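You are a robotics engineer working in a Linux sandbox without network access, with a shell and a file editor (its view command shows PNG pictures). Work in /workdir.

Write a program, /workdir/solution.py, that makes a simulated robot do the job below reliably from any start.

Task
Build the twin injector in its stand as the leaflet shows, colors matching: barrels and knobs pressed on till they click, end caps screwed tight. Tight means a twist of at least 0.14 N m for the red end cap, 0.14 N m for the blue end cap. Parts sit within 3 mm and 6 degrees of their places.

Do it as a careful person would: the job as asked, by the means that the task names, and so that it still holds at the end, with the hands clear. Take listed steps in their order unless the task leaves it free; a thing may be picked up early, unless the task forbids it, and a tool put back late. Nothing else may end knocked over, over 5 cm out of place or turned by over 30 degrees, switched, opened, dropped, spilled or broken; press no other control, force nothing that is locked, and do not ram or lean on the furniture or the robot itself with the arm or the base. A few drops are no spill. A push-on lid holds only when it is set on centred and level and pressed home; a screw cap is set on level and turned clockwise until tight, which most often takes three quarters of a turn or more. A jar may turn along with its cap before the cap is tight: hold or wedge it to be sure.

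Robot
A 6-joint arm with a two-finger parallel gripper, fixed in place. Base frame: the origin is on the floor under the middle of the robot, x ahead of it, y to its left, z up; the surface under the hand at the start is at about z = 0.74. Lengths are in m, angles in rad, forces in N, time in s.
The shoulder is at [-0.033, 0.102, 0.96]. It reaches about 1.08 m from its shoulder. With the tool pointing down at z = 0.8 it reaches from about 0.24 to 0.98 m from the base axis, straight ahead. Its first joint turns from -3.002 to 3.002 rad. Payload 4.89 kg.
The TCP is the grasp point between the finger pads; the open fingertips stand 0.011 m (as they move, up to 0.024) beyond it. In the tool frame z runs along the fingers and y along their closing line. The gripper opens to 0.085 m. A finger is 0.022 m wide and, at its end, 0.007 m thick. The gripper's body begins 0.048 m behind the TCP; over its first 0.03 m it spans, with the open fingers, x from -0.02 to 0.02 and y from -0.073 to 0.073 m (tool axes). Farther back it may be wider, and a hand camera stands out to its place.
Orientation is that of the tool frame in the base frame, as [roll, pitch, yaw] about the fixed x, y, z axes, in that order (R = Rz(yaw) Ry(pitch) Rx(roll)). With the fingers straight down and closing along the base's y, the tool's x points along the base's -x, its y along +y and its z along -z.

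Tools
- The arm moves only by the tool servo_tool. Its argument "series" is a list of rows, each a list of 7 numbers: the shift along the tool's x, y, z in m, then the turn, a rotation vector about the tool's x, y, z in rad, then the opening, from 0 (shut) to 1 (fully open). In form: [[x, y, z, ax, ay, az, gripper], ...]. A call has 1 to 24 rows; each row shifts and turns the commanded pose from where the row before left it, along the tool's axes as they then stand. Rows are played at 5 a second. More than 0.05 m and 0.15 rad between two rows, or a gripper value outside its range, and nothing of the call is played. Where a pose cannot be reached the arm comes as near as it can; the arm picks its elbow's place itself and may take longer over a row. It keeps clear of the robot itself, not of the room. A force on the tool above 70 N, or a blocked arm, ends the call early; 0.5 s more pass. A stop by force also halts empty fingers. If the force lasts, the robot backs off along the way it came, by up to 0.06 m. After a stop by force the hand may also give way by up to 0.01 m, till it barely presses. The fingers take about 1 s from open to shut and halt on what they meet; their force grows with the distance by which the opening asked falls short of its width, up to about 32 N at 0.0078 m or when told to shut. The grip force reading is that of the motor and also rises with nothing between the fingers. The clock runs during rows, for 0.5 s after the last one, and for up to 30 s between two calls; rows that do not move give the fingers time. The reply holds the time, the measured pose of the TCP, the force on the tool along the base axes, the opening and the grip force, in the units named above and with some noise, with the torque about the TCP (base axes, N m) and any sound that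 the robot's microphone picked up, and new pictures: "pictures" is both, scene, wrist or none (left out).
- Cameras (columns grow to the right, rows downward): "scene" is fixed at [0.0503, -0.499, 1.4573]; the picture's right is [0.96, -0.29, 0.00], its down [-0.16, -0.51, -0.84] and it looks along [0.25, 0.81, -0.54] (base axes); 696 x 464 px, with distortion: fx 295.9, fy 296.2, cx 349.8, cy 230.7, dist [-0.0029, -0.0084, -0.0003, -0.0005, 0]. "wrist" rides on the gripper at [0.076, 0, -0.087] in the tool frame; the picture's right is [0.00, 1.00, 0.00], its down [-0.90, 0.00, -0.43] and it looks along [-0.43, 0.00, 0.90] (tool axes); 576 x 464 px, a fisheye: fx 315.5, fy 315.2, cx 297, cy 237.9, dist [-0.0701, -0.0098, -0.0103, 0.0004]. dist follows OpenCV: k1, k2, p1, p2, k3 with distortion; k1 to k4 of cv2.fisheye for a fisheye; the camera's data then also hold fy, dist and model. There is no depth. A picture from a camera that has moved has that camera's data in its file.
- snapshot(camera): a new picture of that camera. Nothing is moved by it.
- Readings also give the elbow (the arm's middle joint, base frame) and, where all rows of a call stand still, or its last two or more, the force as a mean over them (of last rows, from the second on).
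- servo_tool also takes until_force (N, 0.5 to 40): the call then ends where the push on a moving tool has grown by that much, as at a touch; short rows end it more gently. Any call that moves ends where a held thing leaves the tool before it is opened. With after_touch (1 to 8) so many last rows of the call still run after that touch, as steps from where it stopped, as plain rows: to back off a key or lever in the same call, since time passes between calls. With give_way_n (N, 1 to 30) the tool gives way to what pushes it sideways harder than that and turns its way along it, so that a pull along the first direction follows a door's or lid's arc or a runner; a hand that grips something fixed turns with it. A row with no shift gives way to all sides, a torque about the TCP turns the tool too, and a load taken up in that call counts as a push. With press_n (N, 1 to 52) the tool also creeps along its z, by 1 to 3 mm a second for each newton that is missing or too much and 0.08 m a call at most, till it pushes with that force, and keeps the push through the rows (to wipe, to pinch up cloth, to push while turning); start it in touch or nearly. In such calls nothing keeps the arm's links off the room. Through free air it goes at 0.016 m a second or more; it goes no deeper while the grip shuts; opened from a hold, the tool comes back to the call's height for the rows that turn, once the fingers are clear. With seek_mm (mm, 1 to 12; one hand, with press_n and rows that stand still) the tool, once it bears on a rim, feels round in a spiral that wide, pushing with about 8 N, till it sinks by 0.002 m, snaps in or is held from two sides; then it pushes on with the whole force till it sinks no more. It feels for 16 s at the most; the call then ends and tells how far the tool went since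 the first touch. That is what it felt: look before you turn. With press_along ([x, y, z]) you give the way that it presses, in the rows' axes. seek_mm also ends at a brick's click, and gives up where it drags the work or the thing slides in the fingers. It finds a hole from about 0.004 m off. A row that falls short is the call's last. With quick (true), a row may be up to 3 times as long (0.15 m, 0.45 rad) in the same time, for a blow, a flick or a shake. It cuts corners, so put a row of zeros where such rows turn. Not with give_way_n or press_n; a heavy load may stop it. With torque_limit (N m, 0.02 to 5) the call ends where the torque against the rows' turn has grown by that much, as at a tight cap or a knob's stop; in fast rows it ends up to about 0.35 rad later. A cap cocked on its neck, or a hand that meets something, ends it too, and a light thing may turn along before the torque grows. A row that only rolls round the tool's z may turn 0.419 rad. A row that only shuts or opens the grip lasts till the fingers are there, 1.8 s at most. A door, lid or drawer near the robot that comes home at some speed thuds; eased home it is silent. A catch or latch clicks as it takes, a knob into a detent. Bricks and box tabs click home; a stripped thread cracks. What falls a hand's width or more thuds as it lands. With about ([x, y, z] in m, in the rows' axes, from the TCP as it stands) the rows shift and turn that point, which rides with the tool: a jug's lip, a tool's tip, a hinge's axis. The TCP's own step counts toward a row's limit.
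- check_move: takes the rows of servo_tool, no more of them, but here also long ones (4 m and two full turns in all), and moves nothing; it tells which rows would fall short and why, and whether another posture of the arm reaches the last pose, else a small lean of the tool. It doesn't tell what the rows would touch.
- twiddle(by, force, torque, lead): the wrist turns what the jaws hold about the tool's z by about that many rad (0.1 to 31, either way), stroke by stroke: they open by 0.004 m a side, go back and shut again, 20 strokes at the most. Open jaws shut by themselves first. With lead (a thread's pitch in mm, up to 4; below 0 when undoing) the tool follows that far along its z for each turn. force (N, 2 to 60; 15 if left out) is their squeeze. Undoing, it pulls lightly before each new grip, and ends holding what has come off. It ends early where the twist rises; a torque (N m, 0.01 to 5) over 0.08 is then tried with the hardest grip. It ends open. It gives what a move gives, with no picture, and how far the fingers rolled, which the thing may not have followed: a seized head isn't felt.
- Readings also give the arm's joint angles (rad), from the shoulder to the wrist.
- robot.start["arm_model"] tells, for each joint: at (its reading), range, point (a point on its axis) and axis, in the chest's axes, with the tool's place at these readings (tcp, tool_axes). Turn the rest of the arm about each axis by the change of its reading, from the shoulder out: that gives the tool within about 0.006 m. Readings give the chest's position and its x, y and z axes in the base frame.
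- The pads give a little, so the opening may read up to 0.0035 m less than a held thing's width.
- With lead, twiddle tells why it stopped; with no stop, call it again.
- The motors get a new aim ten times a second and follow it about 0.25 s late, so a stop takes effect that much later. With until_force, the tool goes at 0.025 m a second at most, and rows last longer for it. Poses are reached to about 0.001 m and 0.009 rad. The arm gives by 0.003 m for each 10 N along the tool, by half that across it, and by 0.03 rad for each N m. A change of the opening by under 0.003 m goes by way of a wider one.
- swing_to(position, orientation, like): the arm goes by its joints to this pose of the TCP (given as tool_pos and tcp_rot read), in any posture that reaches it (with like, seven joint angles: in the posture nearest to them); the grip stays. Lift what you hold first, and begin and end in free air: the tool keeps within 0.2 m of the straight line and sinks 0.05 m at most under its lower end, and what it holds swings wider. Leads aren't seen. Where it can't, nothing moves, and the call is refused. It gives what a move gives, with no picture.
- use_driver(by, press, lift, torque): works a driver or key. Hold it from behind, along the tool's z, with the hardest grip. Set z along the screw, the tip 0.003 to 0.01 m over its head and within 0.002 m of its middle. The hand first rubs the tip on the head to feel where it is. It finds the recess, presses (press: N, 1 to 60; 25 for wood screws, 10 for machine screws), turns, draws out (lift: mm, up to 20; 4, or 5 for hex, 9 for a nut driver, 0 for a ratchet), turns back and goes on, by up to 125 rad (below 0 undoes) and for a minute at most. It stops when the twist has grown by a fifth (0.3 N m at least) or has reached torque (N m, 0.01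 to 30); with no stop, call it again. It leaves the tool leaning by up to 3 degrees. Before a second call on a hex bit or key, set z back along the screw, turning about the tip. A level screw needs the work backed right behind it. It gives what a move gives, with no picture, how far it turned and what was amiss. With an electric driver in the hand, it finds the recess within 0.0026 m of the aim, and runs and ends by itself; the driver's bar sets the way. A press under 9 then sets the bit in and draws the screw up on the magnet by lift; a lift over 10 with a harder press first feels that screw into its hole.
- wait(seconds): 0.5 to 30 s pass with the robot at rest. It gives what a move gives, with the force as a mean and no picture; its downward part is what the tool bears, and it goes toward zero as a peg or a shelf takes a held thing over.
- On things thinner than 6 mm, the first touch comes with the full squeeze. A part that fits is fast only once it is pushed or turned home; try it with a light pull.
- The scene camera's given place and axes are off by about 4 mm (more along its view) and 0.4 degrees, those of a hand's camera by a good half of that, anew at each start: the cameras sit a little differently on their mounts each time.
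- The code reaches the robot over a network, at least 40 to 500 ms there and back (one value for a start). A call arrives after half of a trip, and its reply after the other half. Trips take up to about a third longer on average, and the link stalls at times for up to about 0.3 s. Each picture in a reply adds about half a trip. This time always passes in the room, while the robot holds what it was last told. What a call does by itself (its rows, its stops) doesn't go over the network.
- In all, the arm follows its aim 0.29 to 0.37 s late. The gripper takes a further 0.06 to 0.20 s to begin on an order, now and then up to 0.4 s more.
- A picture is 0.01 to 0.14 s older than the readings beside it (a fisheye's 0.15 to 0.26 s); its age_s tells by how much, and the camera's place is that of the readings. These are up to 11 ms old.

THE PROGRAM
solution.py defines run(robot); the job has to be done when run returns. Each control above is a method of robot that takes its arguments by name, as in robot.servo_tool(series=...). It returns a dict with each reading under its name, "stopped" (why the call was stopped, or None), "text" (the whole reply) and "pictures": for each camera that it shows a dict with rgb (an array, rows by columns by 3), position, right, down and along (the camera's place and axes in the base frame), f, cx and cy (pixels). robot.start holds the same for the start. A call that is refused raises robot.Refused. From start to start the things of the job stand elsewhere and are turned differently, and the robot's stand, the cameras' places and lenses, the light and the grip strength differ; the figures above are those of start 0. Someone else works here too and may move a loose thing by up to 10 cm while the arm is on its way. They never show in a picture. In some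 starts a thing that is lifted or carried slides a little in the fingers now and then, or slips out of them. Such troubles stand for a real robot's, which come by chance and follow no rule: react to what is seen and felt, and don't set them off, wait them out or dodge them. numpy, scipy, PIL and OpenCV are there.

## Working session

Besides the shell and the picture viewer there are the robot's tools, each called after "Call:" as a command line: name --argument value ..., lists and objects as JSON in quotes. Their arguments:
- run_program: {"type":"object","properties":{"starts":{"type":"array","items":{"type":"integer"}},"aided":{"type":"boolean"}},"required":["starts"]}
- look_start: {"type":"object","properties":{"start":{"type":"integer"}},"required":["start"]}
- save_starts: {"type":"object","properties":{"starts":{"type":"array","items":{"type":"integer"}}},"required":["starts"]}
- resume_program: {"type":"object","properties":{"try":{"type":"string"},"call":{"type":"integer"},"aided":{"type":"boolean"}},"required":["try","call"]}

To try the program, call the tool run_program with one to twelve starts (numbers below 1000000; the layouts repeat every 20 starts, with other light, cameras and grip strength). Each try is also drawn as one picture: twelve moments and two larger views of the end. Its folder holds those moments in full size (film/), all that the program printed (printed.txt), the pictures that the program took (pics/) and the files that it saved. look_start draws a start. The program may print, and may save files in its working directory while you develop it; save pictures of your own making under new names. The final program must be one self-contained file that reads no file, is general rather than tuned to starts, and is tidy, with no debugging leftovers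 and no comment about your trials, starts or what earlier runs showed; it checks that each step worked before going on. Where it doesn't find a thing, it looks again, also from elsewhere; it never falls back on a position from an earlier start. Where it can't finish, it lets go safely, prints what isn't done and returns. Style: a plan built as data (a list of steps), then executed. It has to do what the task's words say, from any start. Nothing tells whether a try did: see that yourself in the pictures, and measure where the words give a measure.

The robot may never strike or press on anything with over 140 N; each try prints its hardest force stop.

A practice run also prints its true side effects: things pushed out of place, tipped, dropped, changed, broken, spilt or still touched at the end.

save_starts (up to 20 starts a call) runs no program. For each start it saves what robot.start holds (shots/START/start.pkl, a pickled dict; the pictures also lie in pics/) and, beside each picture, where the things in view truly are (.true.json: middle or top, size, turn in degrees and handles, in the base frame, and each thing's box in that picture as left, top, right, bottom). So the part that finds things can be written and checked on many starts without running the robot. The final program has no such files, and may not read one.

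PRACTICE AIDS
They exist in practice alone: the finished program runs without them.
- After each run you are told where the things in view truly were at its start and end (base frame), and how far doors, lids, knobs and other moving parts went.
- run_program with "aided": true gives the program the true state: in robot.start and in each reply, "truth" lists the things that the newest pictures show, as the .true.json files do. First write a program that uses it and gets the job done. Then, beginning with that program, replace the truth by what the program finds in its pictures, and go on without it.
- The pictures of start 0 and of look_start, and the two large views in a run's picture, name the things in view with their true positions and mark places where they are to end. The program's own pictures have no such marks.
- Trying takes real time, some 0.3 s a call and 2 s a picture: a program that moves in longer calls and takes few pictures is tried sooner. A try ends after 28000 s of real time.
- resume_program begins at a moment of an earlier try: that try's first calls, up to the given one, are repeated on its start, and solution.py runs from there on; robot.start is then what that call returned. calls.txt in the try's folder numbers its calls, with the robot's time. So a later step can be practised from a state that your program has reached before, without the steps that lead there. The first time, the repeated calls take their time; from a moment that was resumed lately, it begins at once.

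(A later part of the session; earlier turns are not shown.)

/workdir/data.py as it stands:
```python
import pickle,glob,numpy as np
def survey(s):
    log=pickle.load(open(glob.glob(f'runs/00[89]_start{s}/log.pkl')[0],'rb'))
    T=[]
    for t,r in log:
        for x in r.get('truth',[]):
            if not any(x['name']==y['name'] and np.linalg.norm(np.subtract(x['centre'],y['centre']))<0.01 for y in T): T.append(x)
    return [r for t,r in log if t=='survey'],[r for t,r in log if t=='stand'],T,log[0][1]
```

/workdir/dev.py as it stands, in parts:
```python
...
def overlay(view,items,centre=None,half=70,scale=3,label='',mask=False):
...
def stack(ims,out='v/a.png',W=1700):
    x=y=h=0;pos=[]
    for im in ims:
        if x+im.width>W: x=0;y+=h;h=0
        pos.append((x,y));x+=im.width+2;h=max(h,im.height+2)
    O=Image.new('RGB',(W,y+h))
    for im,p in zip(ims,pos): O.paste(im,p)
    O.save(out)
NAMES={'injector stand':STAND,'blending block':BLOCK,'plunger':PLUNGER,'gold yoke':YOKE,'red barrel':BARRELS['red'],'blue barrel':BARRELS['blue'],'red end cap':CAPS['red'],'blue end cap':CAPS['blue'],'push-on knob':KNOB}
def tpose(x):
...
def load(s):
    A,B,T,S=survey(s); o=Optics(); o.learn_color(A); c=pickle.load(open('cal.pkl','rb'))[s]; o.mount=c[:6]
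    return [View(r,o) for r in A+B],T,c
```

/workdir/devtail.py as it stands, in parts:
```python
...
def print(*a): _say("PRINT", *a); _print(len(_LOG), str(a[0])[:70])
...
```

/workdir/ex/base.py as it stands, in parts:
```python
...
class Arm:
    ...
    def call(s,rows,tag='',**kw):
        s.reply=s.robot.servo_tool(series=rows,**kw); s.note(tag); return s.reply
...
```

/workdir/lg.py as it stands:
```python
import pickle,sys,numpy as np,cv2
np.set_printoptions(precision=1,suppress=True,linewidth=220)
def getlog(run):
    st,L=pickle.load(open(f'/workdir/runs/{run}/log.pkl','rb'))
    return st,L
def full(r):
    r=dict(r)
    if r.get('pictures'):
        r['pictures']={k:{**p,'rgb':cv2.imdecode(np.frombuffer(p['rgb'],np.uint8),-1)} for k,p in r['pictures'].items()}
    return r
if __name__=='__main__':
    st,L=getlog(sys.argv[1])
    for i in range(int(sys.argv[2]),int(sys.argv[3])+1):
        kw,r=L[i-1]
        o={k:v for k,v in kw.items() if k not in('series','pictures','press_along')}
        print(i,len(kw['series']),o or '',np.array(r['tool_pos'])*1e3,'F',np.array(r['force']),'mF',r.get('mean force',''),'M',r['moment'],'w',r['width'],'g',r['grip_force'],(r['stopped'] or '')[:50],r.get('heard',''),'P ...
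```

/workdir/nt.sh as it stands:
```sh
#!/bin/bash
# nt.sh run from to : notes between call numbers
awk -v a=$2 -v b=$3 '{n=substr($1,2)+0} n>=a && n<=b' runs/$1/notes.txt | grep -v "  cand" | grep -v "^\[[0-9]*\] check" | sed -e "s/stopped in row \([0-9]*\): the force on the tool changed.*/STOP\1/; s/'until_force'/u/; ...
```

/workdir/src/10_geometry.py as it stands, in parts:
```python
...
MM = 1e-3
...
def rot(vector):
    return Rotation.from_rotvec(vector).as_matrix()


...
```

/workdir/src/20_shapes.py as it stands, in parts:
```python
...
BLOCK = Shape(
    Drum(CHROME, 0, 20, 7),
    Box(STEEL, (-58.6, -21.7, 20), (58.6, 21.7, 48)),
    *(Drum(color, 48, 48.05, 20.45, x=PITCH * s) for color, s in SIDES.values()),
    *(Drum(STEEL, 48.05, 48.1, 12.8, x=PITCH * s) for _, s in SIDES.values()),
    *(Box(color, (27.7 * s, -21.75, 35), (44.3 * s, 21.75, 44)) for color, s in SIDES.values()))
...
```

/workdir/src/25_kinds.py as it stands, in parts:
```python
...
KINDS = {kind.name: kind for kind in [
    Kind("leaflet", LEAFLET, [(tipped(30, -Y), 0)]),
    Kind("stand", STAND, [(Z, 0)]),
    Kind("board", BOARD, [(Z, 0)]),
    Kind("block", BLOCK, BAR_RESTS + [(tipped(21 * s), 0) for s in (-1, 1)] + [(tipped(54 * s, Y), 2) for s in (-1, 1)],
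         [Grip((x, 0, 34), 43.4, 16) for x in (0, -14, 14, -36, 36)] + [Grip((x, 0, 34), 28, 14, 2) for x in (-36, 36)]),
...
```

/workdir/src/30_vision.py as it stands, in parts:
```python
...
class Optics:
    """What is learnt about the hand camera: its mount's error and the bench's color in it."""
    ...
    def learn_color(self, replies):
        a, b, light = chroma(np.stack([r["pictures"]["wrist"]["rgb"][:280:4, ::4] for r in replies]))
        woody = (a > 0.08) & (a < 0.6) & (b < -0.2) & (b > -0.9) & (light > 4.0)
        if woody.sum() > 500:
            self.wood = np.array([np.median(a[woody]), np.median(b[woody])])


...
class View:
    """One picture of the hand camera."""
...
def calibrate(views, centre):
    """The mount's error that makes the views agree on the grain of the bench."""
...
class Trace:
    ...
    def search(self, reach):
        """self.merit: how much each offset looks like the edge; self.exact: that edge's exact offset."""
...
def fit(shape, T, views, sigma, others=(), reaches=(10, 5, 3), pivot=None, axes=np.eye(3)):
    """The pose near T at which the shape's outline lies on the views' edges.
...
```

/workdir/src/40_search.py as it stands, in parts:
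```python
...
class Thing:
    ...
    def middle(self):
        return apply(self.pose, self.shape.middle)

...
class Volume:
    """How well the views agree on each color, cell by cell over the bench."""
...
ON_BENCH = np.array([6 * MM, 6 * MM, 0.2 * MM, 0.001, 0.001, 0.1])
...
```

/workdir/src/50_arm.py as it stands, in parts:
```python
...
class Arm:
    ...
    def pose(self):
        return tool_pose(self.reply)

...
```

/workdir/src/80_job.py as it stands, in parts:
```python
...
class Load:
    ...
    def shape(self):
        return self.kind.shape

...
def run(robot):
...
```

```bash
cd /workdir; python3 lg.py 019_start1 335 343 | cut -c1-200; python3 lg.py 019_start12 74 83| cut -c1-200; ./nt.sh 019_start12 81 165 | head -70
```

```text
335 1  [897.2  30.3 769.2] F [-0.1  0.3  0.4] mF  M [-0.02, 0.04, -0.01] w 0.0396 g 0.0    t700.3
336 2  [897.1  30.4 769.2] F [-0.3  0.3  0.4] mF [-0.22, -0.2, 0.11] M [0.01, -0.02, -0.02] w 0.0242 g 29.4    t702.4
337 6  [896.7  30.4 814.2] F [ 0.5  0.  -0.5] mF [0.12, -0.07, -0.77] M [-0.01, 0.02, 0.02] w 0.0242 g 28.9   PIC t704.4
338 4  [894.6  30.8 954.5] F [ 0.6  0.4 -0.4] mF  M [-0.01, -0.02, 0.01] w 0.0242 g 28.5    t706.5
339 12  [ 626.7  110.6 1022.3] F [ 0.5 -0.1 -0.7] mF [-0.75, -0.05, -1.25] M [-0.01, 0.06, 0.01] w 0.0242 g 28.7   PIC t709.8
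340 3  [ 627.   110.8 1002.9] F [-0.4  0.1 -0.6] mF [0.23, 0.11, -1.48] M [-0.03, 0.02, -0.02] w 0.0242 g 28.6    t711.8
341 1  [ 626.   111.2 1003.5] F [ 1.1 -0.1  0.1] mF  M [-0.01, -0.01, -0.02] w 0.0 g 23.2    t712.8
342 1  [ 626.2  111.  1003. ] F [0.4 0.1 0.4] mF  M [0.01, -0.02, 0.01] w 0.0 g 23.3 stopped in row 1: the held thing left the tool; th   t713.8
343 3  [ 626.2  111.  1003. ] F [0.3 1.2 0.3] mF [0.15, -0.13, 0.09] M [0.02, 0.02, 0.01] w 0.0 g 23.1    t715.2
74 13  [421.  279.5 909.2] F [-0.1  0.1  0.3] mF [0.65, 0.06, -0.05] M [0.02, 0.01, 0.02] w 0.0542 g 0.0   PIC t183.9
75 1  [420.1 279.7 909.2] F [-0.6  0.3  0.1] mF  M [0.0, -0.02, 0.0] w 0.0542 g 0.0    t185.0
76 18 {'until_force': 6} [419.3 280.4 840.6] F [0.8 0.4 0.1] mF  M [0.03, 0.0, 0.02] w 0.0542 g 0.0    t189.3
77 3  [419.4 280.2 838.4] F [-0.3  0.8 -0.4] mF [0.12, 0.05, 0.3] M [0.01, 0.04, 0.0] w 0.0542 g 0.0    t190.6
78 1  [418.9 279.5 838.6] F [-0.1 -0.1  0.3] mF  M [0.02, 0.0, 0.01] w 0.0542 g 0.0    t191.4
79 2  [418.9 279.6 838.7] F [-0.6 -1.1 -0.2] mF [0.18, 0.0, 0.14] M [0.01, 0.01, -0.03] w 0.037 g 33.0    t193.1
80 7  [418.3 280.1 908.5] F [ 0.1  0.1 -1.5] mF [-0.02, -0.22, -1.27] M [-0.03, -0.04, -0.03] w 0.037 g 33.1   PIC t195.2
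81 3  [ 418.8  279.3 1024.4] F [-0.6  0.4  0.1] mF  M [-0.01, -0.03, 0.01] w 0.0 g 27.1 stopped in row 3: the held thing left the tool; th   t197.4
82 3  [ 418.8  279.3 1024.3] F [ 1.1 -0.4 -0.6] mF [-0.08, 0.19, -0.01] M [0.01, -0.01, 0.0] w 0.0 g 27.6    t198.7
83 1  [ 418.8  279.3 1024.3] F [-0.8 -0.1 -0.1] mF [-0.26, 0.08, -0.08] M [-0.03, -0.01, -0.01] w 0.0 g 27.2    t199.6
[81] 3 {} [ 418.8  279.3 1024.4] F [-0.6  0.4  0.1] Mz 0.01 w 0.0 stopped in row 3: the held thing left the tool; the commande  
[81] PRINT blue barrel: stopped in row 3: the held thing left the tool; the commanded pose is now the measured one
[89] found blue barrel [420.1 280.3 739.7] t0.0 y-0.0
[89] == transfer blue barrel final (0, 0, 91) h0.0 c0.0 from [420.1 280.3 840. ] t180.0 y-160.0 to [806.8 254.3 893.4] t179.8 y-169.0 54 54
[91] target blue barrel s0.83 n188 d[-0.5  0.  -0.1] r[-0.  -0.1 -0.1]
[93] 18 {u: 6} [419.8 280.4 841.1] F [ 0.2 -0.1 -0.2] Mz -0.01 w 0.054   
[96] load blue barrel s0.79 n197 d[-0.5 -0.1  0.7] r[-0.8  0.7  0. ]
[98] load blue barrel s0.53 n153 d[-5.7 -0.1 -6.3] r[  0.1 -94.8   0. ]
[98] stand s0.83 n767 d[ 0.2  0.2 -0. ] r[ 0.1 -0.   0.2] [771.2 247.2 739.2] t0.2 y11.0
[102] 3 {u: 4} [809.8 255.4 905.4] F [1.7 0.  2.4] Mz -0.02 w 0.0368 STOP3
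[103] 8 {p: 5.0} [809.2 255.6 905.4] F [0.5 0.5 4.7] Mz -0.01 w 0.0368   
[103] sink 18.87
[106] load blue barrel s0.53 n172 d[-2.  -0.   3.2] r[-0.3 16.9 -0. ]
[106] stand s0.77 n671 d[1.3 0.4 0. ] r[-0.1  0.3  0.5] [772.5 247.6 739.2] t0.2 y11.1
[109] 3 {u: 4} [808.7 255.6 905.4] F [-1.5  0.   0. ] Mz -0.02 w 0.0368 STOP3
[110] 8 {p: 5.0} [808.9 255.6 905.4] F [ 0.6 -0.2  3.9] Mz 0.03 w 0.0368   
[113] 2 {u: 4} [808.9 255.4 905.3] F [0.8 0.2 0.5] Mz -0.03 w 0.0368 STOP2
[114] 8 {p: 5.0} [809.1 255.4 905.3] F [0.  0.7 4.6] Mz 0.01 w 0.0368   
[114] sink 15.37
[117] load blue barrel s0.52 n181 d[1.2 0.2 1.7] r[-0.  20.2 -0. ]
[117] stand s0.80 n666 d[-0.7 -0.2 -0. ] r[-0.1  0.4 -0.6] [771.8 247.4 739.2] t0.2 y11.0
[124] 3 {u: 4} [809.7 255.  905.2] F [ 0.8 -0.6  0.2] Mz 0.03 w 0.0368 STOP3
[125] 8 {p: 5.0} [809.7 254.6 905.1] F [0.4 1.3 3.8] Mz -0.01 w 0.0368   
[128] 2 {u: 4} [809.5 254.8 905.2] F [ 0.6 -0.5  0.7] Mz -0.03 w 0.0368 STOP2
[129] 8 {p: 5.0} [809.4 254.9 905.2] F [ 0.6 -0.9  4.3] Mz -0.02 w 0.0368   
[129] sink 13.62
[132] load blue barrel s0.52 n181 d[1.2 0.2 0.4] r[ 0.1 14.4 -0. ]
[132] stand s0.81 n688 d[-0.2 -0.2 -0. ] r[-0.1  0.4  0. ] [771.6 247.2 739.2] t0.3 y11.0
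[136] 3 {u: 4} [805.4 254.  905.8] F [-0.1  0.   0.6] Mz 0.02 w 0.0368 STOP3
[137] 8 {p: 5.0} [805.5 254.  905.7] F [-0.8  0.   3.9] Mz -0.01 w 0.0368   
[140] 2 {u: 4} [805.6 254.1 905.7] F [ 1.3 -0.4  0.6] Mz 0.0 w 0.0368 STOP2
[141] 8 {p: 5.0} [805.8 254.1 905.7] F [-0.5  0.1  3.9] Mz 0.02 w 0.0368   
[141] sink 14.14
[144] load blue barrel s0.51 n179 d[0.9 0.1 0.3] r[ 0.3 16.7  0. ]
[144] stand s0.83 n679 d[ 0.3 -0.  -0. ] r[-0.2  0.4  0.1] [771.9 247.2 739.2] t0.3 y11.0
[147] 3 {u: 4} [807.6 256.4 905.5] F [ 0.5  0.6 -0.7] Mz 0.02 w 0.0368 STOP3
[148] 8 {p: 5.0} [807.8 256.4 905.5] F [ 0.2 -0.3  3.5] Mz -0.03 w 0.0368   
[151] 2 {u: 4} [807.  256.7 905.9] F [0.9 0.9 1.1] Mz -0.01 w 0.0368 STOP2
[152] 8 {p: 5.0} [807.3 256.7 905.8] F [0.2 0.1 3.8] Mz -0.01 w 0.0368   
[152] sink 14.26
[155] load blue barrel s0.52 n178 d[1.4 0.1 0.8] r[ 0.1 22.1 -0. ]
[155] stand s0.85 n684 d[-0.   0.2 -0. ] r[-0.   0.5 -0.1] [771.8 247.4 739.2] t0.3 y11.0
[158] 2 {u: 4} [807.5 252.8 905.7] F [1.3 0.4 0.8] Mz -0.01 w 0.0368 STOP2
[159] 8 {p: 5.0} [807.7 252.8 905.6] F [ 0.  -0.6  3.1] Mz -0.01 w 0.0368   
[162] 2 {u: 4} [807.2 252.9 905.7] F [ 0.3 -1.   0.5] Mz -0.01 w 0.0368 STOP2
[163] 8 {p: 5.0} [807.4 253.  905.6] F [ 0.  -0.5  3.9] Mz 0.02 w 0.0368   
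[163] sink 14.08
[164] PRINT blue barrel: the blue barrel does not go in
```

```bash
cd /workdir; ./nt.sh 019_start5 320 424 | cut -c1-140 | head -60; ./nt.sh 019_start2 430 470 | cut -c1-140| head -40
```

```text
[320] 12 {u: 6} [1000.    55.5  767.6] F [-0.1  0.4  0.4] Mz 0.02 w 0.0432   
[327] PRINT knob on the red side: the fingers did not close on the knob
[335] found knob [1057.5   87.   740. ] t0.0 y0.3
[335] == transfer knob final (0, 0, 10.5) h1.1 c1.8 from [686.9  90.7 770.1] t165.0 y-179.9 to [585.7  31.6 990.8] t165.0 y145.0 43 43
[337] target knob s0.78 n116 d[-0.2 -0.5 -0. ] r[0. 0. 0.]
[339] target knob s0.85 n184 d[ 0.   0.9 -0. ] r[-0.  0. -0.]
[341] 12 {u: 6} [685.2  91.3 770.7] F [0.6 0.4 0.4] Mz 0.03 w 0.0436   
[347] load knob s0.92 n152 d[-0.8  0.9  1.4] r[ 0.3 12.7  0.1]
[349] load knob s0.85 n147 d[-0.7 -0.   0. ] r[ 0.1 -8.5  0. ]
[349] stand s0.68 n446 d[-0.  -0.7  0. ] r[ 0.5 -0.1 -0. ] [551.6  53.9 739.6] t0.2 y145.1
[355] 3 {u: 4} [584.   29.1 993. ] F [ 0.8  0.2 -0.5] Mz -0.02 w 0.0277   
[356] 8 {p: 5.0} [584.7  30.  990.4] F [0.  0.7 5.5] Mz -0.02 w 0.0277  snap 
[356] sink -1.02
[360] built knob s0.66 n186 d[-0.5 -0.7  0.5] r[-0.  0. -0.]
[360] stand s0.61 n635 d[-0.4 -0.1  0. ] r[ 0.6 -0.1 -2.1] [551.2  53.8 739.6] t0.2 y145.0
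[360] == transfer knob final (0, 0, 10.5) h1.4 c2.6 from [1047.4   85.2  768.2] t150.0 y-169.7 to [513.7  80.9 988.8] t150.0 y145.1 43 43
[362] target knob s0.75 n118 d[0.  0.4 0. ] r[-0.   0.   1.9]
[364] target knob s0.69 n194 d[-1.  -0.3 -0. ] r[-0.   0.   3.9]
[366] 12 {u: 6} [1046.    84.5  769.4] F [1.1 0.7 0.9] Mz 0.0 w 0.0435   
[371] load knob s0.61 n146 d[-6.4  0.2  6.8] r[  0. -33.  -0.]
[373] load knob s0.73 n154 d[-1.3  0.4  1.7] r[  0.  -18.5  -0. ]
[373] stand s0.73 n758 d[ 0.6  0.4 -0. ] r[ 0.2 -0.2 -1. ] [551.8  54.2 739.6] t0.1 y145.0
[378] 3 {u: 4} [507.5  87.  997.4] F [-1.  -0.2  0.2] Mz -0.03 w 0.0268 STOP3
[379] 8 {p: 5.0} [507.5  87.  997.2] F [-0.4  0.1  6.1] Mz 0.03 w 0.0268   
[382] 8 {p: 5.0} [507.5  86.7 997.2] F [-0.1 -0.9  5.1] Mz 0.02 w 0.0268   
[382] sink 4.42
[385] load knob s0.62 n155 d[-0.3  0.1  0.2] r[ 0.  -4.1 -0. ]
[385] stand s0.75 n751 d[ 0.1  0.1 -0. ] r[ 0.2 -0.2  1.5] [551.9  54.3 739.6] t0.1 y145.0
[388] 3 {u: 4} [507.2  86.  997.4] F [-0.8  0.3  0.7] Mz -0.01 w 0.0268 STOP3
[389] 8 {p: 5.0} [507.7  86.  997.4] F [-0.3  0.3  3.7] Mz 0.01 w 0.0268   
[391] 8 {p: 5.0} [507.7  85.9 997.3] F [0.5 0.1 5.3] Mz 0.01 w 0.0268   
[391] sink 4.56
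[394] load knob s0.66 n148 d[-0.1 -0.  -0.1] r[-0.  -1.8  0. ]
[394] stand s0.75 n747 d[-0.1  0.1 -0. ] r[ 0.1 -0.2 -0.6] [551.9  54.4 739.6] t0.1 y145.0
[400] 3 {u: 4} [508.8  85.2 997.5] F [0.1 0.1 0.3] Mz 0.01 w 0.0268 STOP3
[401] 8 {p: 5.0} [508.8  85.2 997.3] F [-0.7 -0.1  4.9] Mz -0.02 w 0.0268   
[404] 8 {p: 5.0} [507.8  85.4 997.3] F [0.4 0.5 5.3] Mz 0.01 w 0.0268   
[404] sink 4.57
[407] load knob s0.62 n148 d[ 0.4 -0.1 -0.2] r[ 0.  -1.9 -0. ]
[407] stand s0.75 n762 d[-0.4  0.1 -0. ] r[ 0.1 -0.1  0.6] [551.5  54.5 739.6] t0.1 y145.1
[410] 2 {u: 4} [504.7  86.3 995.2] F [-0.2  0.2  0.5] Mz 0.04 w 0.0268   
[411] 8 {p: 5.0} [504.6  86.8 991.3] F [-2.2  1.3  3. ] Mz -0.01 w 0.0268   
[411] sink -1.47
[412] 8 {p: 10.0} [504.6  86.6 989.2] F [-2.9  1.3  9.8] Mz -0.01 w 0.0268   
[413] 8 {p: 15.0} [504.3  86.5 988.9] F [-2.7  0.9 14.6] Mz 0.01 w 0.0268   
[414] 8 {p: 19.0} [504.2  86.1 988.8] F [-3.3  2.1 19.3] Mz 0.03 w 0.0268   
[415] 8 {p: 22.0} [504.5  86.9 988.6] F [-3.7  1.1 22.9] Mz 0.01 w 0.0268   
[416] 8 {p: 26.0} [504.6  86.9 988.3] F [-4.1  2.2 25.1] Mz -0.01 w 0.0268   
[417] 8 {p: 31.0} [504.8  87.1 987.8] F [-3.6  3.2 29.9] Mz 0.01 w 0.0268   
[418] 8 {p: 37.0} [504.7  87.  975.4] F [-4.1  2.5 26.3] Mz -0.01 w 0.0268  pop 
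[423] built knob s0.10 n207 d[0.6 0.8 0.3] r[ 0. -0.  0.]
[423] stand s0.58 n970 d[ 0.7 -0.3  0. ] r[0.  0.1 0.2] [552.2  54.2 739.6] t0.1 y145.1
[424] PRINT The injector is built.
[439] found knob [976.3 192.4 740. ] t0.0 y0.0
[439] == transfer knob final (0, 0, 10.5) h1.3 c2.6 from [974.3 186.7 773.1] t165.0 y-110.0 to [775.2  64.7 993.7] t164.7 y131.3 43 43
[442] target knob s0.90 n111 d[ 0.8  0.5 -0. ] r[-0.  -0.  -4.3]
[444] target knob s0.79 n179 d[-0.6 -0.2 -0.1] r[-0.1  0.  -7.1]
[446] 11 {u: 6} [975.3 187.8 776.5] F [ 0.6 -0.2  0.1] Mz -0.02 w 0.0434   
[450] load knob s0.56 n139 d[-6.4 -0.1  7.4] r[  0.  -38.2  -0. ]
[452] load knob s0.65 n140 d[-1.8  0.2  2.1] r[ -0.  -25.8   0. ]
[452] stand s0.77 n779 d[-0.   0.3 -0. ] r[-0.4 -0.3  0.3] [755.5  85.8 739.4] t0.4 y-48.7
[456] 3 {u: 4} [ 769.7   71.  1004.8] F [-0.4 -0.1 -0.5] Mz 0.01 w 0.027   
[457] 8 {p: 5.0} [ 770.    71.2 1004. ] F [ 0.4 -0.3  5. ] Mz 0.0 w 0.027   
[460] 8 {p: 5.0} [ 770.    70.8 1004. ] F [ 0.5 -1.7  6.9] Mz -0.01 w 0.027   
[460] sink 0.93
[461] 8 {p: 10.0} [ 770.3   71.5 1002.2] F [-0.8  0.7 10.3] Mz 0.01 w 0.027   
[462] 8 {p: 15.0} [ 769.8   71.7 1001.3] F [-2.4  2.1 15.1] Mz 0.0 w 0.027   
[463] 8 {p: 19.0} [769.7  72.4 997.2] F [-3.   3.3 16.7] Mz 0.02 w 0.027   
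[464] 8 {p: 22.0} [770.1  72.7 997.1] F [-1.9  3.8 21.7] Mz 0.0 w 0.027   
[465] 8 {p: 26.0} [770.1  72.5 996.9] F [-1.5  3.2 26.4] Mz 0.01 w 0.027   
[466] 8 {p: 31.0} [770.4  72.5 996.9] F [-1.5  3.8 30.5] Mz -0.01 w 0.027   
[467] 8 {p: 37.0} [770.6  72.5 995.8] F [-0.3  3.6 36.6] Mz -0.02 w 0.027   
[467] PRINT knob on the blue side: the knob did not click
```

```bash
cd /workdir; cat > sp.py <<'E'
from lg import *
from PIL import Image,ImageDraw
# sp.py run:call[:x0,y0,x1,y1] ...
ims=[];cache={}
for a in sys.argv[1:]:
    p=a.split(':'); run=p[0] if '_' in p[0] else None
    if run not in cache: cache[run]=getlog(run)
    for c in p[1].split(','):
        im=Image.fromarray(full(cache[run][1][int(c)-1][1])['pictures']['wrist']['rgb'])
        if len(p)>2:
            b=tuple(map(int,p[2].split(','))); im=im.crop(b); s=420/im.width; im=im.resize((420,int(im.height*s)),Image.BICUBIC)
        ImageDraw.Draw(im).text((2,2),run[4:]+':'+c,fill=(0,255,0)); ims.append(im)
W=1728;x=y=h=0;pos=[]
for im in ims:
    if x+im.width>W: x=0;y+=h;h=0
    pos.append((x,y));x+=im.width;h=max(h,im.height)
O=Image.new('RGB',(W if y else x,y+h))
for im,p in zip(ims,pos): O.paste(im,p)
O.save('v/a.png')
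E
rm -f v/*.png; python3 sp.py 019_start12:96,98,106:180,130,420,370
```

```text
(no output)
```

View /workdir/v/a.png

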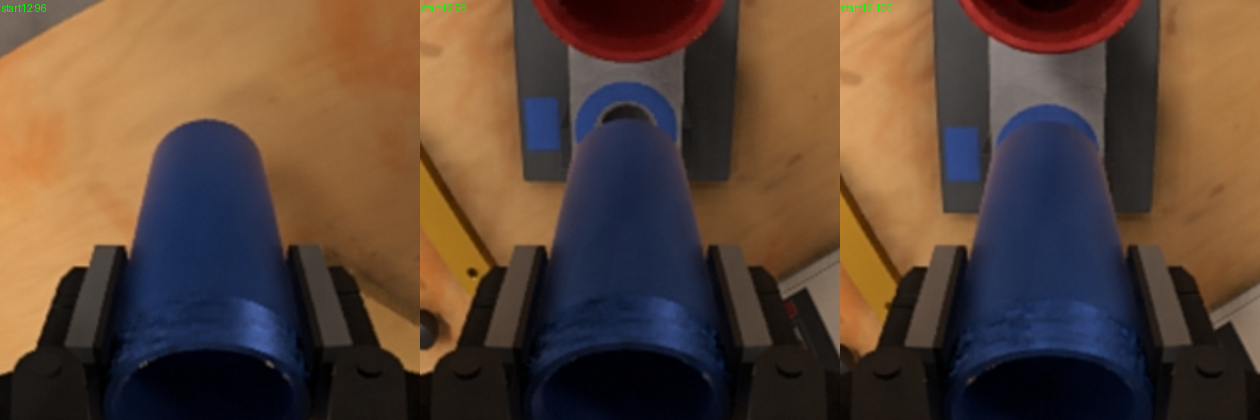

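```bash
cd /workdir; ./nt.sh 019_start0 26 50 400 | tail -12; python3 - <<'E'
from lg import *
st,L=getlog('019_start0')
for i in (38,39,40,41,43):
    kw,r=L[i-1]; print(i,len(kw['series']),r['tool_pos'],r['tcp_rot'],r['joint angles'])
E
grep -v "  cand" runs/019_start4/notes.txt | sed -n '14,200p' | grep -v check | cut -c1-170 | head -50; grep -h "snap\|pop" runs/019*/notes.txt | sed -e "s/ *call [0-9]* //" | awk '{print $2,$3,$NF}' | sort | uniq -c
```

```text
[28] found knob [568.9  30.  740. ] t0.0 y0.1
[28] found knob [869.6  -4.2 739.9] t0.0 y-0.2
[28] == transfer block final (0, 0, 34) h0.4 c1.1 from [231.8 335.4 787.7] t159.0 y-171.3 to [617.5 187.  808.1] t180.0 y141.6 59 59
[30] target block s0.97 n384 d[-0.1  0.4 -0.3] r[ 0.  0. -2.]
[32] target block s0.98 n496 d[ 0.2 -0.  -0.5] r[ 0.  -0.   1.4]
[34] 18 {u: 6} [233.6 336.6 789.3] F [-0.2 -0.1 -0.7] Mz 0.01 w 0.0592   
[39] load block s0.73 n485 d[ 0.1  0.3 -0.1] r[ 0.2 -0.8  2.9]
[40] 3 {} [230.7 334.4 956. ] F [-0.4 -0.5 -2.9] Mz 0.04 w 0.0439   ["row 3 (row 3: the arm would meet the robot's body; short by 0.016 m and 0.0 rad)"]
[40] PRINT block: out of reach, approached as far as the arm can: row 3 (row 3: the arm would meet the robot's body; short by 0.016 m and 0.0 rad)
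[43] 1 {} [230.6 334.6 957. ] F [ 0.9  0.1 -3.9] Mz 0.0 w 0.0439   ["row 1 (row 1: the arm would meet the robot's body; short by 0.016 m and 0.0 rad)"]
[43] PRINT Giving up: out of reach, approached as far as the arm can: row 1 (row 1: the arm would meet the robot's body; short by 0.016 m and 0.0 rad)
[44] PRINT Not done: block, red barrel, blue barrel, plunger on the red side, plunger on the blue side, red cap, blue cap, yoke, knob on the red side, knob on the blue side
38 2 [0.2314, 0.3361, 0.7874] [-3.138, 0.365, -2.988] [0.901, 0.284, 0.0, 2.621, 3.178, 1.819, 0.714]
39 7 [0.2317, 0.3354, 0.8626] [-3.138, 0.365, -2.988] [0.899, -0.03, 0.0, 2.567, 2.808, 1.819, 0.712]
40 3 [0.2307, 0.3344, 0.956] [-3.138, 0.365, -2.988] [0.899, -0.288, 0.0, 2.431, 2.414, 1.819, 0.712]
41 3 [0.2306, 0.3345, 0.956] [-3.138, 0.365, -2.988] [0.899, -0.288, 0.0, 2.431, 2.414, 1.819, 0.712]
43 1 [0.2306, 0.3346, 0.957] [-3.138, 0.365, -2.988] [0.899, -0.29, 0.0, 2.429, 2.41, 1.819, 0.712]
[27] found knob [880.6  74.4 739.9] t0.0 y-0.1
[27] found knob [1035.7  -43.3  753.4] t90.0 y-113.5
[27] == transfer block BENCH (36, 0, 34) h2.2 c5.0 from [577.9 407.7 769.3] t142.2 y-59.4 to [322.3 527.3 840.9] t127.5 y-130.0 44 44
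[29] target block s0.95 n230 d[-0.2 -0.1 -0.1] r[0.  0.  1.7]
[31] target block s0.95 n338 d[-0.1  0.4 -0.1] r[-0.   0.  -0.6]
[33]      call 17 {'until_force': 6} [577.8 409.5 769.7] F [-0.3  0.  -0.3] Mz 0.0 w 0.0442   
[38] load block s0.76 n358 d[-0.2  0.4  0.7] r[-0.9 27.6  1.5]
[40] load block s0.35 n355 d[ 1.4 -0.7 -1. ] r[ -0.3 -28.3  -0.6]
[42]      call 8 {'until_force': 3} [323.  528.7 840.8] F [ 0.9 -1.1 -3.1] Mz 0.0 w 0.0281 stopped in row 8: the force on the tool changed by as much a  
[45] == transfer block final (-14, 0, 34) h1.7 c5.7 from [335.7 527.2 794.3] t135.1 y-39.7 to [656.  197.  803.9] t135.0 y127.8 59 59
[47] target block s0.17 n581 d[-0.6 -0.5  0.1] r[-0.   0.  -0.7]
[54] found block [300.8 554.9 798.5] t90.0 y169.9
[54] == transfer block final (-14, 0, 34) h1.7 c5.7 from [334.9 526.6 794.8] t135.0 y-39.7 to [656.  197.  803.9] t135.0 y127.8 59 59
[56] target block s0.16 n584 d[0.6 0.2 0.1] r[-0.   0.  -5.5]
[63] found block [300.9 555.  798.5] t90.0 y140.5
[63] == transfer block final (-14, 0, 34) h1.7 c5.7 from [334.9 526.7 794.8] t135.0 y-39.8 to [656.  197.  803.9] t135.0 y127.8 59 59
[65] target block s0.15 n589 d[ 0.6 -0.3  0. ] r[0.  0.  2.4]
[72] found block [300.8 555.  798.6] t90.0 y164.8
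[72] == transfer block final (-14, 0, 34) h1.7 c5.7 from [334.9 526.7 794.9] t135.0 y-39.6 to [656.  197.  803.9] t135.0 y127.8 59 59
[74] target block s0.16 n577 d[ 0.4 -0.2  0. ] r[-0.   0.1 -3.4]
[81] found block [300.6 555.2 798.5] t90.0 y130.3
[81] == transfer block final (-14, 0, 34) h1.7 c5.7 from [334.6 526.8 794.8] t135.0 y-39.9 to [656.  197.  803.9] t135.0 y127.8 59 59
[83] target block s0.15 n585 d[ 1.3 -0.8 -0.2] r[ 0.   0.1 -1. ]
[112] PRINT Not done: block, red barrel, blue barrel, plunger on the red side, plunger on the blue side, red cap, blue cap, yoke, knob on the red side, knob on the blue s
      1 10.0} [888.8 snap
      1 19.0} [523.1 snap
      1 19.0} [574.6 snap
      1 19.0} [576.7 snap
      1 19.0} [577.8 snap
      1 19.0} [580.9 snap
      1 19.0} [593.3 snap
      1 19.0} [596.8 snap
      1 19.0} [622. snap
      1 19.0} [630.7 snap
      1 19.0} [647.8 snap
      1 19.0} [664.7 snap
      1 19.0} [731.1 snap
      1 19.0} [733.6 snap
      1 19.0} [738. snap
      1 19.0} [755.7 snap
      1 19.0} [779.8 snap
      1 19.0} [811. snap
      1 19.0} [846.9 snap
      1 19.0} [886.6 snap
      1 22.0} [648.4 snap
      1 37.0} [504.7 pop
      1 5.0} [575.5 snap
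      1 5.0} [576.7 snap
      1 5.0} [584.7 snap
      1 5.0} [621.6 snap
      1 5.0} [647.9 snap
      1 5.0} [730.7 snap
      1 5.0} [782.4 snap
      1 5.0} [846.6 snap
```

```bash
cd /workdir; cat > rv.py <<'E'
# helpers: views from a logged run
from dev import *
import dev,lg,re
dev.note=lambda *a:None
def optics_of(run,L):
    f=f'runs/{run}/opt.pkl'
    try: return Optics(*pickle.load(open(f,'rb')))
    except Exception: pass
    A=[lg.full(r) for _,r in L[:28] if r.get('pictures')][:13]
    o=Optics(); o.learn_color(A[:10]); vs=[View(r,o) for r in A]
    st=[t for r in A for t in r.get('truth',[]) if t['name']=='injector stand']
    mid=np.array(st[0]['centre']) if st else np.array(A[-2]['tool_pos'])
    o.mount=calibrate(vs,mid)[:6]; pickle.dump((o.mount,o.wood),open(f,'wb')); return o
class Run:
    def __init__(s,run): s.run=run; s.st,s.L=lg.getlog(run); s.o=optics_of(run,s.L)
    def reply(s,i): return lg.full(s.L[i-1][1])
    def view(s,i): return View(s.reply(i),s.o)
    def truth(s,i,name): return [t for t in s.L[i-1][1].get('truth',[]) if name in t['name']]
    def pics(s,a,b): return [i for i in range(a,min(b,len(s.L))+1) if s.L[i-1][1].get('pictures')]
E
export OMP_NUM_THREADS=1 OPENBLAS_NUM_THREADS=1; python3 - <<'E'
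from rv import *
R=Run('019_start4')
print(R.truth(47,'block'),R.pics(45,56))
vs=[R.view(i) for i in R.pics(48,54)]
vol=Volume(vs,np.array([.32,.54]),.3)
t=search(KINDS['block'],1,vol,vs,[])[0]; print(t.pose)
ims=[overlay(R.view(i),[(BLOCK,t.pose)],half=110,scale=1.9,label=str(i)) for i in R.pics(45,54)]
stack(ims)
import glob
for d in sorted(glob.glob('runs/01[89]_*')):
    st,L=lg.getlog(d[5:]); q=np.array([r['joint angles'] for _,r in L]); i=q[:,1].argmin(); print(d,q[i])
E
```

```text
[{'name': 'blending block', 'centre': [0.32, 0.54, 0.799], 'size': [0.118, 0.044, 0.048], 'yaw': 140.0, 'tilt': 90, 'foot_top_z': [0.74, 0.858]}] [45, 47, 50, 52, 54, 56]Traceback (most recent call last):
  File "<stdin>", line 6, in <module>
IndexError: list index out of range
```

View /workdir/v/a.png

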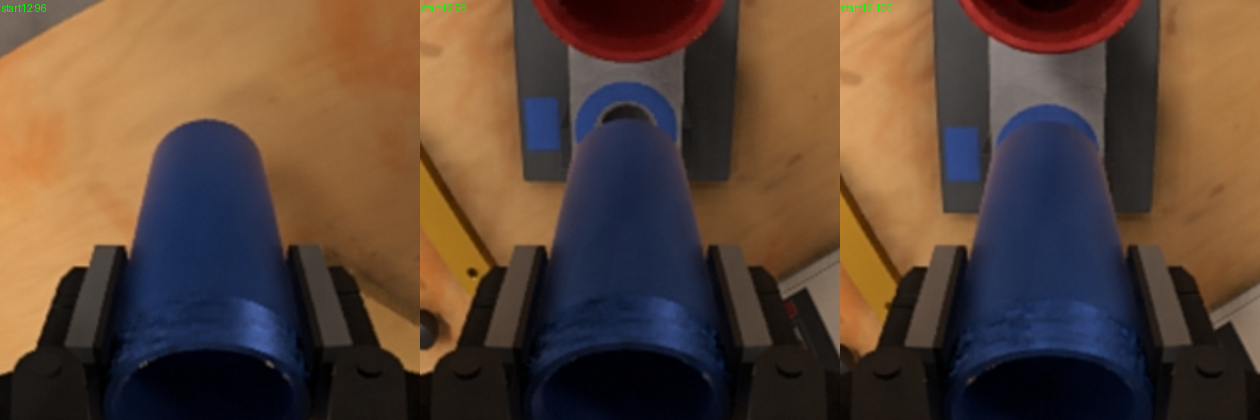

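```bash
cd /workdir; export OMP_NUM_THREADS=1 OPENBLAS_NUM_THREADS=1; rm -f v/*.png; python3 - <<'E'
from rv import *
R=Run('019_start4')
z=np.array([np.cos(np.radians(-40)),np.sin(np.radians(-40)),0])
ims=[]
for s in (1,-1):
    T=pose([.3008,.5549,.7985],np.stack([s*Z,np.cross(z,s*Z),z],1))
    print([round(fit(BLOCK,T,[R.view(i)],ON_BENCH).support,2) for i in R.pics(45,54)])
ims=[overlay(R.view(i),[(BLOCK,T)],half=110,scale=1.5,label=str(i)) for i in R.pics(45,54)]
stack(ims)
import glob
for d in sorted(glob.glob('runs/01[89]_*')):
    st,L=lg.getlog(d[5:]); q=np.array([r['joint angles'] for _,r in L]); i=q[:,1].argmin(); print(d[5:],q[i][:2],end=' ')
E
```

```text
[0.42, 0.17, 0.41, 0.97, 0.19]
[0.34, 0.13, 0.49, 0.99, 0.15]
018_start11 [-0.5 -0.2] 018_start8 [-0.1 -0.3] 019_start0 [ 0.9 -0.3] 019_start1 [ 0.2 -0.5] 019_start12 [ 0.4 -0.1] 019_start15 [-0.  0.] 019_start17 [ 0.4 -0.2] 019_start2 [ 0.1 -0.2] 019_start3 [-0.2 -0.1] 019_start4 [-0.7 -0. ] 019_start5 [ 0.  -0.2] 019_start6 [-0.1 -0. ] 019_start7 [-0.5 -0.3] 019_start9 [-0.1 -0.2] 
```

View /workdir/v/a.png

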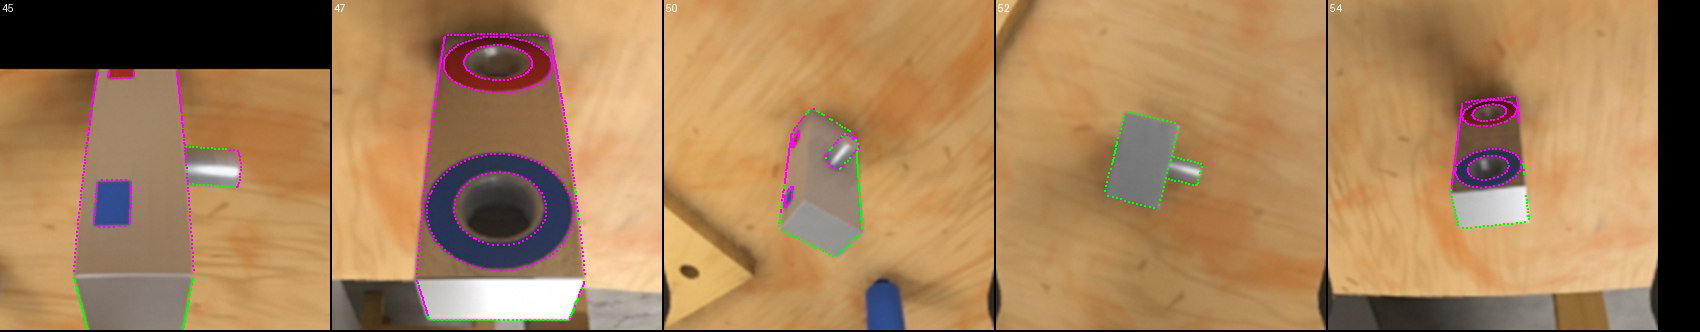

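```bash
cd /workdir; grep -h -B7 "snap" runs/019_start15/notes.txt | grep -v "load\|stand\|check" | sed -e "s/stopped in row \([0-9]*\): the force on the tool changed.*/STOP\1/; s/'until_force'/u/; s/'press_n'/p/; s/      call//" | cut -c1-110 | head -30; echo; grep -h "built" runs/01[89]*/notes.txt | sed -e 's/\[[0-9]*\] built //; s/red //; s/blue //' | awk '{k=$1; s=substr($2,2)+0; n[k]++; if(!(k in lo)||s<lo[k])lo[k]=s; sum[k]+=s; l[k]=l[k]" "s} END{for(k in n) print k,n[k],lo[k],sum[k]/n[k], l[k]}' | cut -c1-200; echo; grep -h "twists\|turn.*True" runs/019*/notes.txt | cut -d' ' -f2- | tr '\n' ';'; echo; grep -h "\] sink" runs/019_start{1,2,3,5,6,15}/notes.txt | cut -d' ' -f3 | tr '\n' ' '
```

```text
[62] 3 {u: 4} [647.7 116.7 902.2] F [ 0.  -0.2 -2.1] Mz -0.01 w 0.0381 STOP3
[63] 8 {p: 5.0} [648.1 116.5 901.5] F [-0.5  0.3  4.2] Mz 0.01 w 0.0381   
[66] 8 {p: 5.0} [648.1 116.5 901.5] F [-0.7  0.3  1.7] Mz -0.02 w 0.0381   
[66] sink 8.87
[67] 8 {p: 10.0} [648.2 116.6 898.1] F [ 0.1 -1.3  8.5] Mz -0.01 w 0.0381   
[68] 8 {p: 15.0} [648.7 116.8 895.5] F [-0.6  0.3 12.7] Mz 0.0 w 0.0381   
[69] 8 {p: 19.0} [648.7 116.6 887.8] F [ 0.2  0.2 12.7] Mz 0.01 w 0.0381   
[70] 8 {p: 22.0} [648.4 116.7 878.4] F [-2.6  0.6 20.4] Mz 0.02 w 0.0381  snap 
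--
[106] 3 {u: 4} [577.3 103.9 904.2] F [-0.9  0.6 -2. ] Mz -0.02 w 0.0376 STOP3
[107] 8 {p: 5.0} [577.5 103.8 903.6] F [-0.5 -0.3  2.9] Mz 0.02 w 0.0376   
[111] 8 {p: 5.0} [577.4 103.7 900.9] F [-0.3  0.4  2.2] Mz 0.01 w 0.0376   
[113] 8 {p: 5.0} [577.5 103.8 900.7] F [-0.7 -0.7  4.6] Mz 0.03 w 0.0376   
[113] sink 6.36
[114] 8 {p: 10.0} [577.8 104.  899.6] F [ 0.3 -0.2  8.5] Mz 0.02 w 0.0376   
[115] 8 {p: 15.0} [578.2 103.7 896.4] F [ 0.6 -0.3 11.1] Mz -0.1 w 0.0372   
[116] 8 {p: 19.0} [577.8 103.8 887.6] F [-2.3 -0.9 13.7] Mz -0.04 w 0.0366  snap 
--
[324] target knob s0.73 n176 d[ 0.3  0.3 -0. ] r[-0.  0.  0.]
[326] 12 {u: 6} [729.2 -89.3 768.6] F [ 0.   0.3 -0.7] Mz 0.03 w 0.0432   
[334] 2 {u: 4} [647.9 116.9 992.7] F [ 0.   0.5 -0.2] Mz -0.01 w 0.0275   
[335] 8 {p: 5.0} [647.9 116.6 988.3] F [1.8 0.3 4.1] Mz -0.01 w 0.0275  snap 
--
[362] 3 {u: 4} [574.8 104.1 995.8] F [0.1 1.1 0.4] Mz -0.03 w 0.0277 STOP3
[363] 8 {p: 5.0} [575.3 104.  995.6] F [0.6 0.3 4.6] Mz 0.04 w 0.0277   
[366] 1 {u: 4} [575.  104.7 995.7] F [ 0.2 -0.2  0. ] Mz -0.01 w 0.0277 STOP1
[367] 8 {p: 5.0} [575.  104.  991.7] F [3.3 1.3 0.2] Mz -0.02 w 0.0277   
[369] 8 {p: 5.0} [575.5 104.7 988.2] F [-0.1 -0.1  5. ] Mz -0.01 w 0.0277  snap 

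[394] 1 0 0  0
yoke 7 0.92 0.964286  0.98 0.96 0.98 0.99 0.97 0.95 0.92
barrel 22 0.67 0.802273  0.83 0.82 0.71 0.67 0.82 0.72 0.8 0.79 0.8 0.89 0.71 0.89 0.84 0.9 0.76 0.79 0.78 0.72 0.81 0.85 0.89 0.86
cap 18 0.66 0.798889  0.85 0.72 0.82 0.72 0.8 0.8 0.8 0.73 0.82 0.86 0.89 0.86 0.82 0.81 0.8 0.82 0.66 0.8
block 12 0.84 0.888333  0.88 0.84 0.87 0.87 0.86 0.9 0.91 0.97 0.91 0.94 0.84 0.87
[374] 1 0 0  0
[424] 1 0 0  0
plunger 21 0.76 0.849524  0.87 0.94 0.96 0.8 0.84 0.93 0.93 0.82 0.89 0.83 0.8 0.85 0.86 0.81 0.85 0.81 0.85 0.84 0.79 0.76 0.81
[501] 1 0 0  0
knob 11 0.1 0.617273  0.72 0.71 0.59 0.71 0.74 0.75 0.66 0.66 0.1 0.58 0.57
[404] 1 0 0  0

turn 18.58 True;twists 13 [0.2 0.2 0.2 0.2];twists 16 [0.2 0.3 0.3 0.2];turn 18.58 True;twists 13 [0.2 0.2 0.2 0.2];turn 18.58 True;twists 13 [0.3 0.2 0.2 0.3];turn 18.59 True;twists 13 [0.2 0.2 0.2 0.2];turn 18.62 True;twists 13 [0.2 0.2 0.2 0.2];turn 18.59 True;twists 13 [0.3 0.2 0.2 0.2];turn 18.59 True;twists 13 [0.2 0.2 0.2 0.2];turn 18.58 True;twists 13 [0.2 0.2 0.2 0.2];turn 18.58 True;twists 13 [0.2 0.2 0.3 0.3];turn 18.59 True;twists 13 [0.2 0.2 0.2 0.2];turn 18.59 True;twists 13 [0.2 0.2 0.2 0.2];turn 18.63 True;twists 13 [0.2 0.2 0.2 0.2];turn 18.58 True;twists 13 [0.2 0.2 0.2 0.2];turn 18.61 True;twists 13 [0.2 0.2 0.2 0.2];turn 18.63 True;twists 13 [ 0.2 -0.   0.2  0.2];twists 16 [0.2 0.2 0.3 0.3];turn 18.6 True;twists 13 [0.2 0.2 0.3 0.2];
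5.33 -0.37 8.77 8.86 0.58 1.62 35.33 4.44 3.01 0.25 9.22 6.84 2.3 2.5 2.59 100.09 1.28 0.73 3.65 3.93 0.62 -2.76 0.93 -2.49 0.53 8.65 12.3 7.3 0.36 1.78 12.24 4.84 2.57 0.57 4.64 -1.15 -3.18 10.79 -0.1 8.73 9.23 0.37 1.69 3.53 3.66 0.48 -1.02 4.42 4.56 4.57 -1.47 -0.11 7.01 6.54 0.22 0.42 4.58 4.3 1.07 -2.22 -2.65 0.02 8.87 6.36 1.73 1.61 4.41 3.85 0.2 -2.04 -2.13 
```

```bash
cd /workdir; cp -r src src_019; cat t_det.py t_off.py; cat data.py | head -30
```

```text
from dev import *
import dev
TN={'leaflet':'leaflet','stand':'injector stand','board':'barrel board','block':'blending block','red barrel':'red barrel','blue barrel':'blue barrel','red cap':'red end cap','blue cap':'blue end cap','yoke':'gold yoke','plunger':'plunger','knob':'push-on knob'}
notes=[]
dev.note=lambda k,s,r: notes.append((k,s,r))
for s in map(int,sys.argv[1:]):
    V,T,c=load(s); V=V[:10]; t0=time.time()
    vol=Volume(V,(0.55,0.05),0.85); t1=time.time(); known=[]; out=[]
    for k in KINDS.values():
        notes.clear(); F=search(k,k.count,vol,V,known); known+=F
        tr=[x for x in T if x['name']==TN[k.name]]
        d=lambda P:min(np.linalg.norm((apply(P,k.shape.middle)-x['centre'])[:2]) for x in tr)*1e3
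        lim=25 if k.name=='leaflet' else 5
        good=[(sc,r) for _,sc,r in notes if any(r.pose is f.pose for f in F)]
        bad=[(sc,r) for _,sc,r in notes if d(r.pose)>lim+5 and not overlaps(k.shape,r.pose,F)]
        flag='' if len(F)==k.count and all(d(f.pose)<lim for f in F) else '!!!'
        for f in F:
            if k.name in('stand','board','block','leaflet'):
                e=np.degrees(wrap(heading(f.pose[:3,0])-np.radians(tr[0]['yaw'])))
                if abs(e)>3: flag+=f' YAW{e:.0f}'
            if k.name!='leaflet' and abs(np.degrees(slant(f.pose))-min(tr,key=lambda x:np.linalg.norm(f.middle-x['centre']))['tilt'])>3: flag+=f' TILT{np.degrees(slant(f.pose)):.0f}'
        out.append(k.name.replace(' ','')[:7]+flag+' '+'/'.join(f'{sc*100:.0f},{r.support*100:.0f}' for sc,r in good)+(f'({bad[0][0]*100:.0f},{bad[0][1].support*100:.0f})' if bad else ''))
    print(s,f'{t1-t0:.0f}s {time.time()-t1:.0f}s',' | '.join(out),flush=True)
from dev import *
import dev
dev.note=lambda *a:None
class R:
    def __init__(s,st): s.start=st
def mk(s):
    A,B,T,S=survey(s); j=Job(R(S)); K,bare,bench,grid=pickle.load(open(f'lay/{s}.pkl','rb'))
    for n,P in K:
        if n=='knob': P=pose([*apply(P,KNOB.middle)[:2],BENCH])
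        j.things.append(Thing(KINDS[n],P))
    inland = ndimage.distance_transform_edt(bench) * CELL > 0.09
    j.room = grid[::5, ::5][(inland & ndimage.binary_erosion(bare, iterations=12))[::5, ::5]]
    j.wanted=[]
    return j
if __name__=='__main__':
  for s in map(int,sys.argv[1:]):
    j=mk(s); out=[]; t0=time.time(); cur=j.arm.aim
    for step in PLAN:
        for it in range(4):
            t1=time.time()
            try: tr,final=j.choose(step)
            except Trouble as e: out.append(f'{step.part}:FAIL'); final=None; break
            src,dst=tr.source.part@tr.hold.tool,tr.target.part@tr.hold.tool
            sp=j.space(tr.thing); load=Load(tr.thing.kind,tr.hold,inv(tr.hold.tool)); w=load.width
            g=[sp.gaps(T,j.chain.solve([T])[0][0],st.opening).min()*1e3 for T,st in ((src,tr.source),(dst,tr.target))]
            try:
                j.space().route(cur,shifted(src,tr.source.rise*Z),tr.source.opening,None)
                legs=sp.route(shifted(src,tr.source.rise*Z),shifted(dst,tr.target.rise*Z),round(w,3),load); rt=''
            except Trouble: rt='NOROUTE'
            cur=shifted(dst,tr.target.rise*Z)
            ls,ld=180-np.degrees(slant(src)),180-np.degrees(slant(dst))
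            if ls>3 or ld>3 or not final or g[0]<12 or rt or time.time()-t1>8 or tr.hold.cost>0: out.append(f"{step.part}{'' if final else '>B'}[l{ls:.0f}/{ld:.0f} g{g[0]:.0f}/{g[1]:.0f} h{tr.hold.cost:.1f} c{tr.cost:.1f} {time.time()-t1:.0f}s{rt}]")
            if final: break
            tr.thing.pose=tr.target.part
        if final is None: break
        j.things=j.besides(tr.thing); st=j.stand(); place=np.array([step.x,0,step.seat])*MM
        st.kind=Kind('stand',Shape(*st.shape.solids,*(x.moved(place) for x in tr.thing.shape.solids)),st.kind.rests)
    print(s,f'{time.time()-t0:.0f}s',' '.join(out),flush=True)
import pickle,glob,numpy as np
def survey(s):
    log=pickle.load(open(glob.glob(f'runs/00[89]_start{s}/log.pkl')[0],'rb'))
    T=[]
    for t,r in log:
        for x in r.get('truth',[]):
            if not any(x['name']==y['name'] and np.linalg.norm(np.subtract(x['centre'],y['centre']))<0.01 for y in T): T.append(x)
    return [r for t,r in log if t=='survey'],[r for t,r in log if t=='stand'],T,log[0][1]
```

```bash
cd /workdir; export OMP_NUM_THREADS=1 OPENBLAS_NUM_THREADS=1; cat > t_inhand.py <<'E'
from rv import *
import glob
TN={'blending block':'block','red barrel':'red barrel','blue barrel':'blue barrel','red end cap':'red cap','blue end cap':'blue cap','gold yoke':'yoke','plunger':'plunger','push-on knob':'knob'}
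def cases(run):
    R=Run(run); out=[]
    calls=[int(m.group(1)) for m in re.finditer(r'\[(\d+)\] load ',open(f'runs/{run}/notes.txt').read())]
    for i in calls:
        r=R.L[i-1][1]; p=np.array(r['tool_pos'])
        c=[(np.linalg.norm((np.array(t['centre'])-p)*[1,1,.4]),t) for t in r['truth'] if t['name'] in TN]
        d,t=min(c,key=lambda x:x[0])
        if d>0.05 or t['tilt']>0: continue
        k=KINDS[TN[t['name']]]
        T=pose([*t['centre'][:2],np.mean(t['foot_top_z'])-k.shape.middle[2]],rot(np.radians(t['yaw'])*Z))
        out.append((run,i,k.name,T,R.reply(i),R.o))
    return out
if __name__=='__main__':
    C=[c for s in (1,2,3,5,6,12,15,17) for c in cases(f'019_start{s}')]
    C=[c for n in TN.values() for c in [c for c in C if c[2]==n][::1 if n=='knob' else 2][:24]]
    pickle.dump([(a,b,c,d,e,(o.mount,o.wood)) for a,b,c,d,e,o in C],open('inhand.pkl','wb')); print(len(C))
E
python3 t_inhand.py; python3 - <<'E'
from rv import *
C=pickle.load(open('inhand.pkl','rb')); res={}; ims=[]
for run,i,n,T,r,o in C:
    v=View(r,Optics(*o)); k=KINDS[n]
    f=fit(k.shape,T,[v],np.array([.5*MM,.5*MM,.5*MM,.003,.003,.005]),reaches=(3,2))
    res.setdefault(n,[]).append(round(f.support*100))
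    if n=='knob' and len(ims)<12: ims.append(overlay(v,[(k.shape,f.pose)],half=50,scale=2.8,label=f'{run} {i} {f.support:.2f}'))
for n in res: print(n,res[n])
stack(ims)
E
```

```text
70
block [71, 79, 65, 74, 70, 63, 67]
red barrel [78, 90, 90, 83, 91, 84]
blue barrel [66, 81, 62, 78, 67, 52, 64, 84]
red cap [58, 64, 73, 65, 69, 68, 56, 79]
blue cap [49, 71, 54, 46, 59, 52, 69, 51]
yoke [89, 91, 79, 88, 97, 97]
plunger [87, 94, 88, 91, 91, 92, 87, 88, 90, 95, 89, 88, 89, 85, 93, 93]
knob [56, 52, 75, 66, 60, 94, 40, 49, 59, 45, 49]
```

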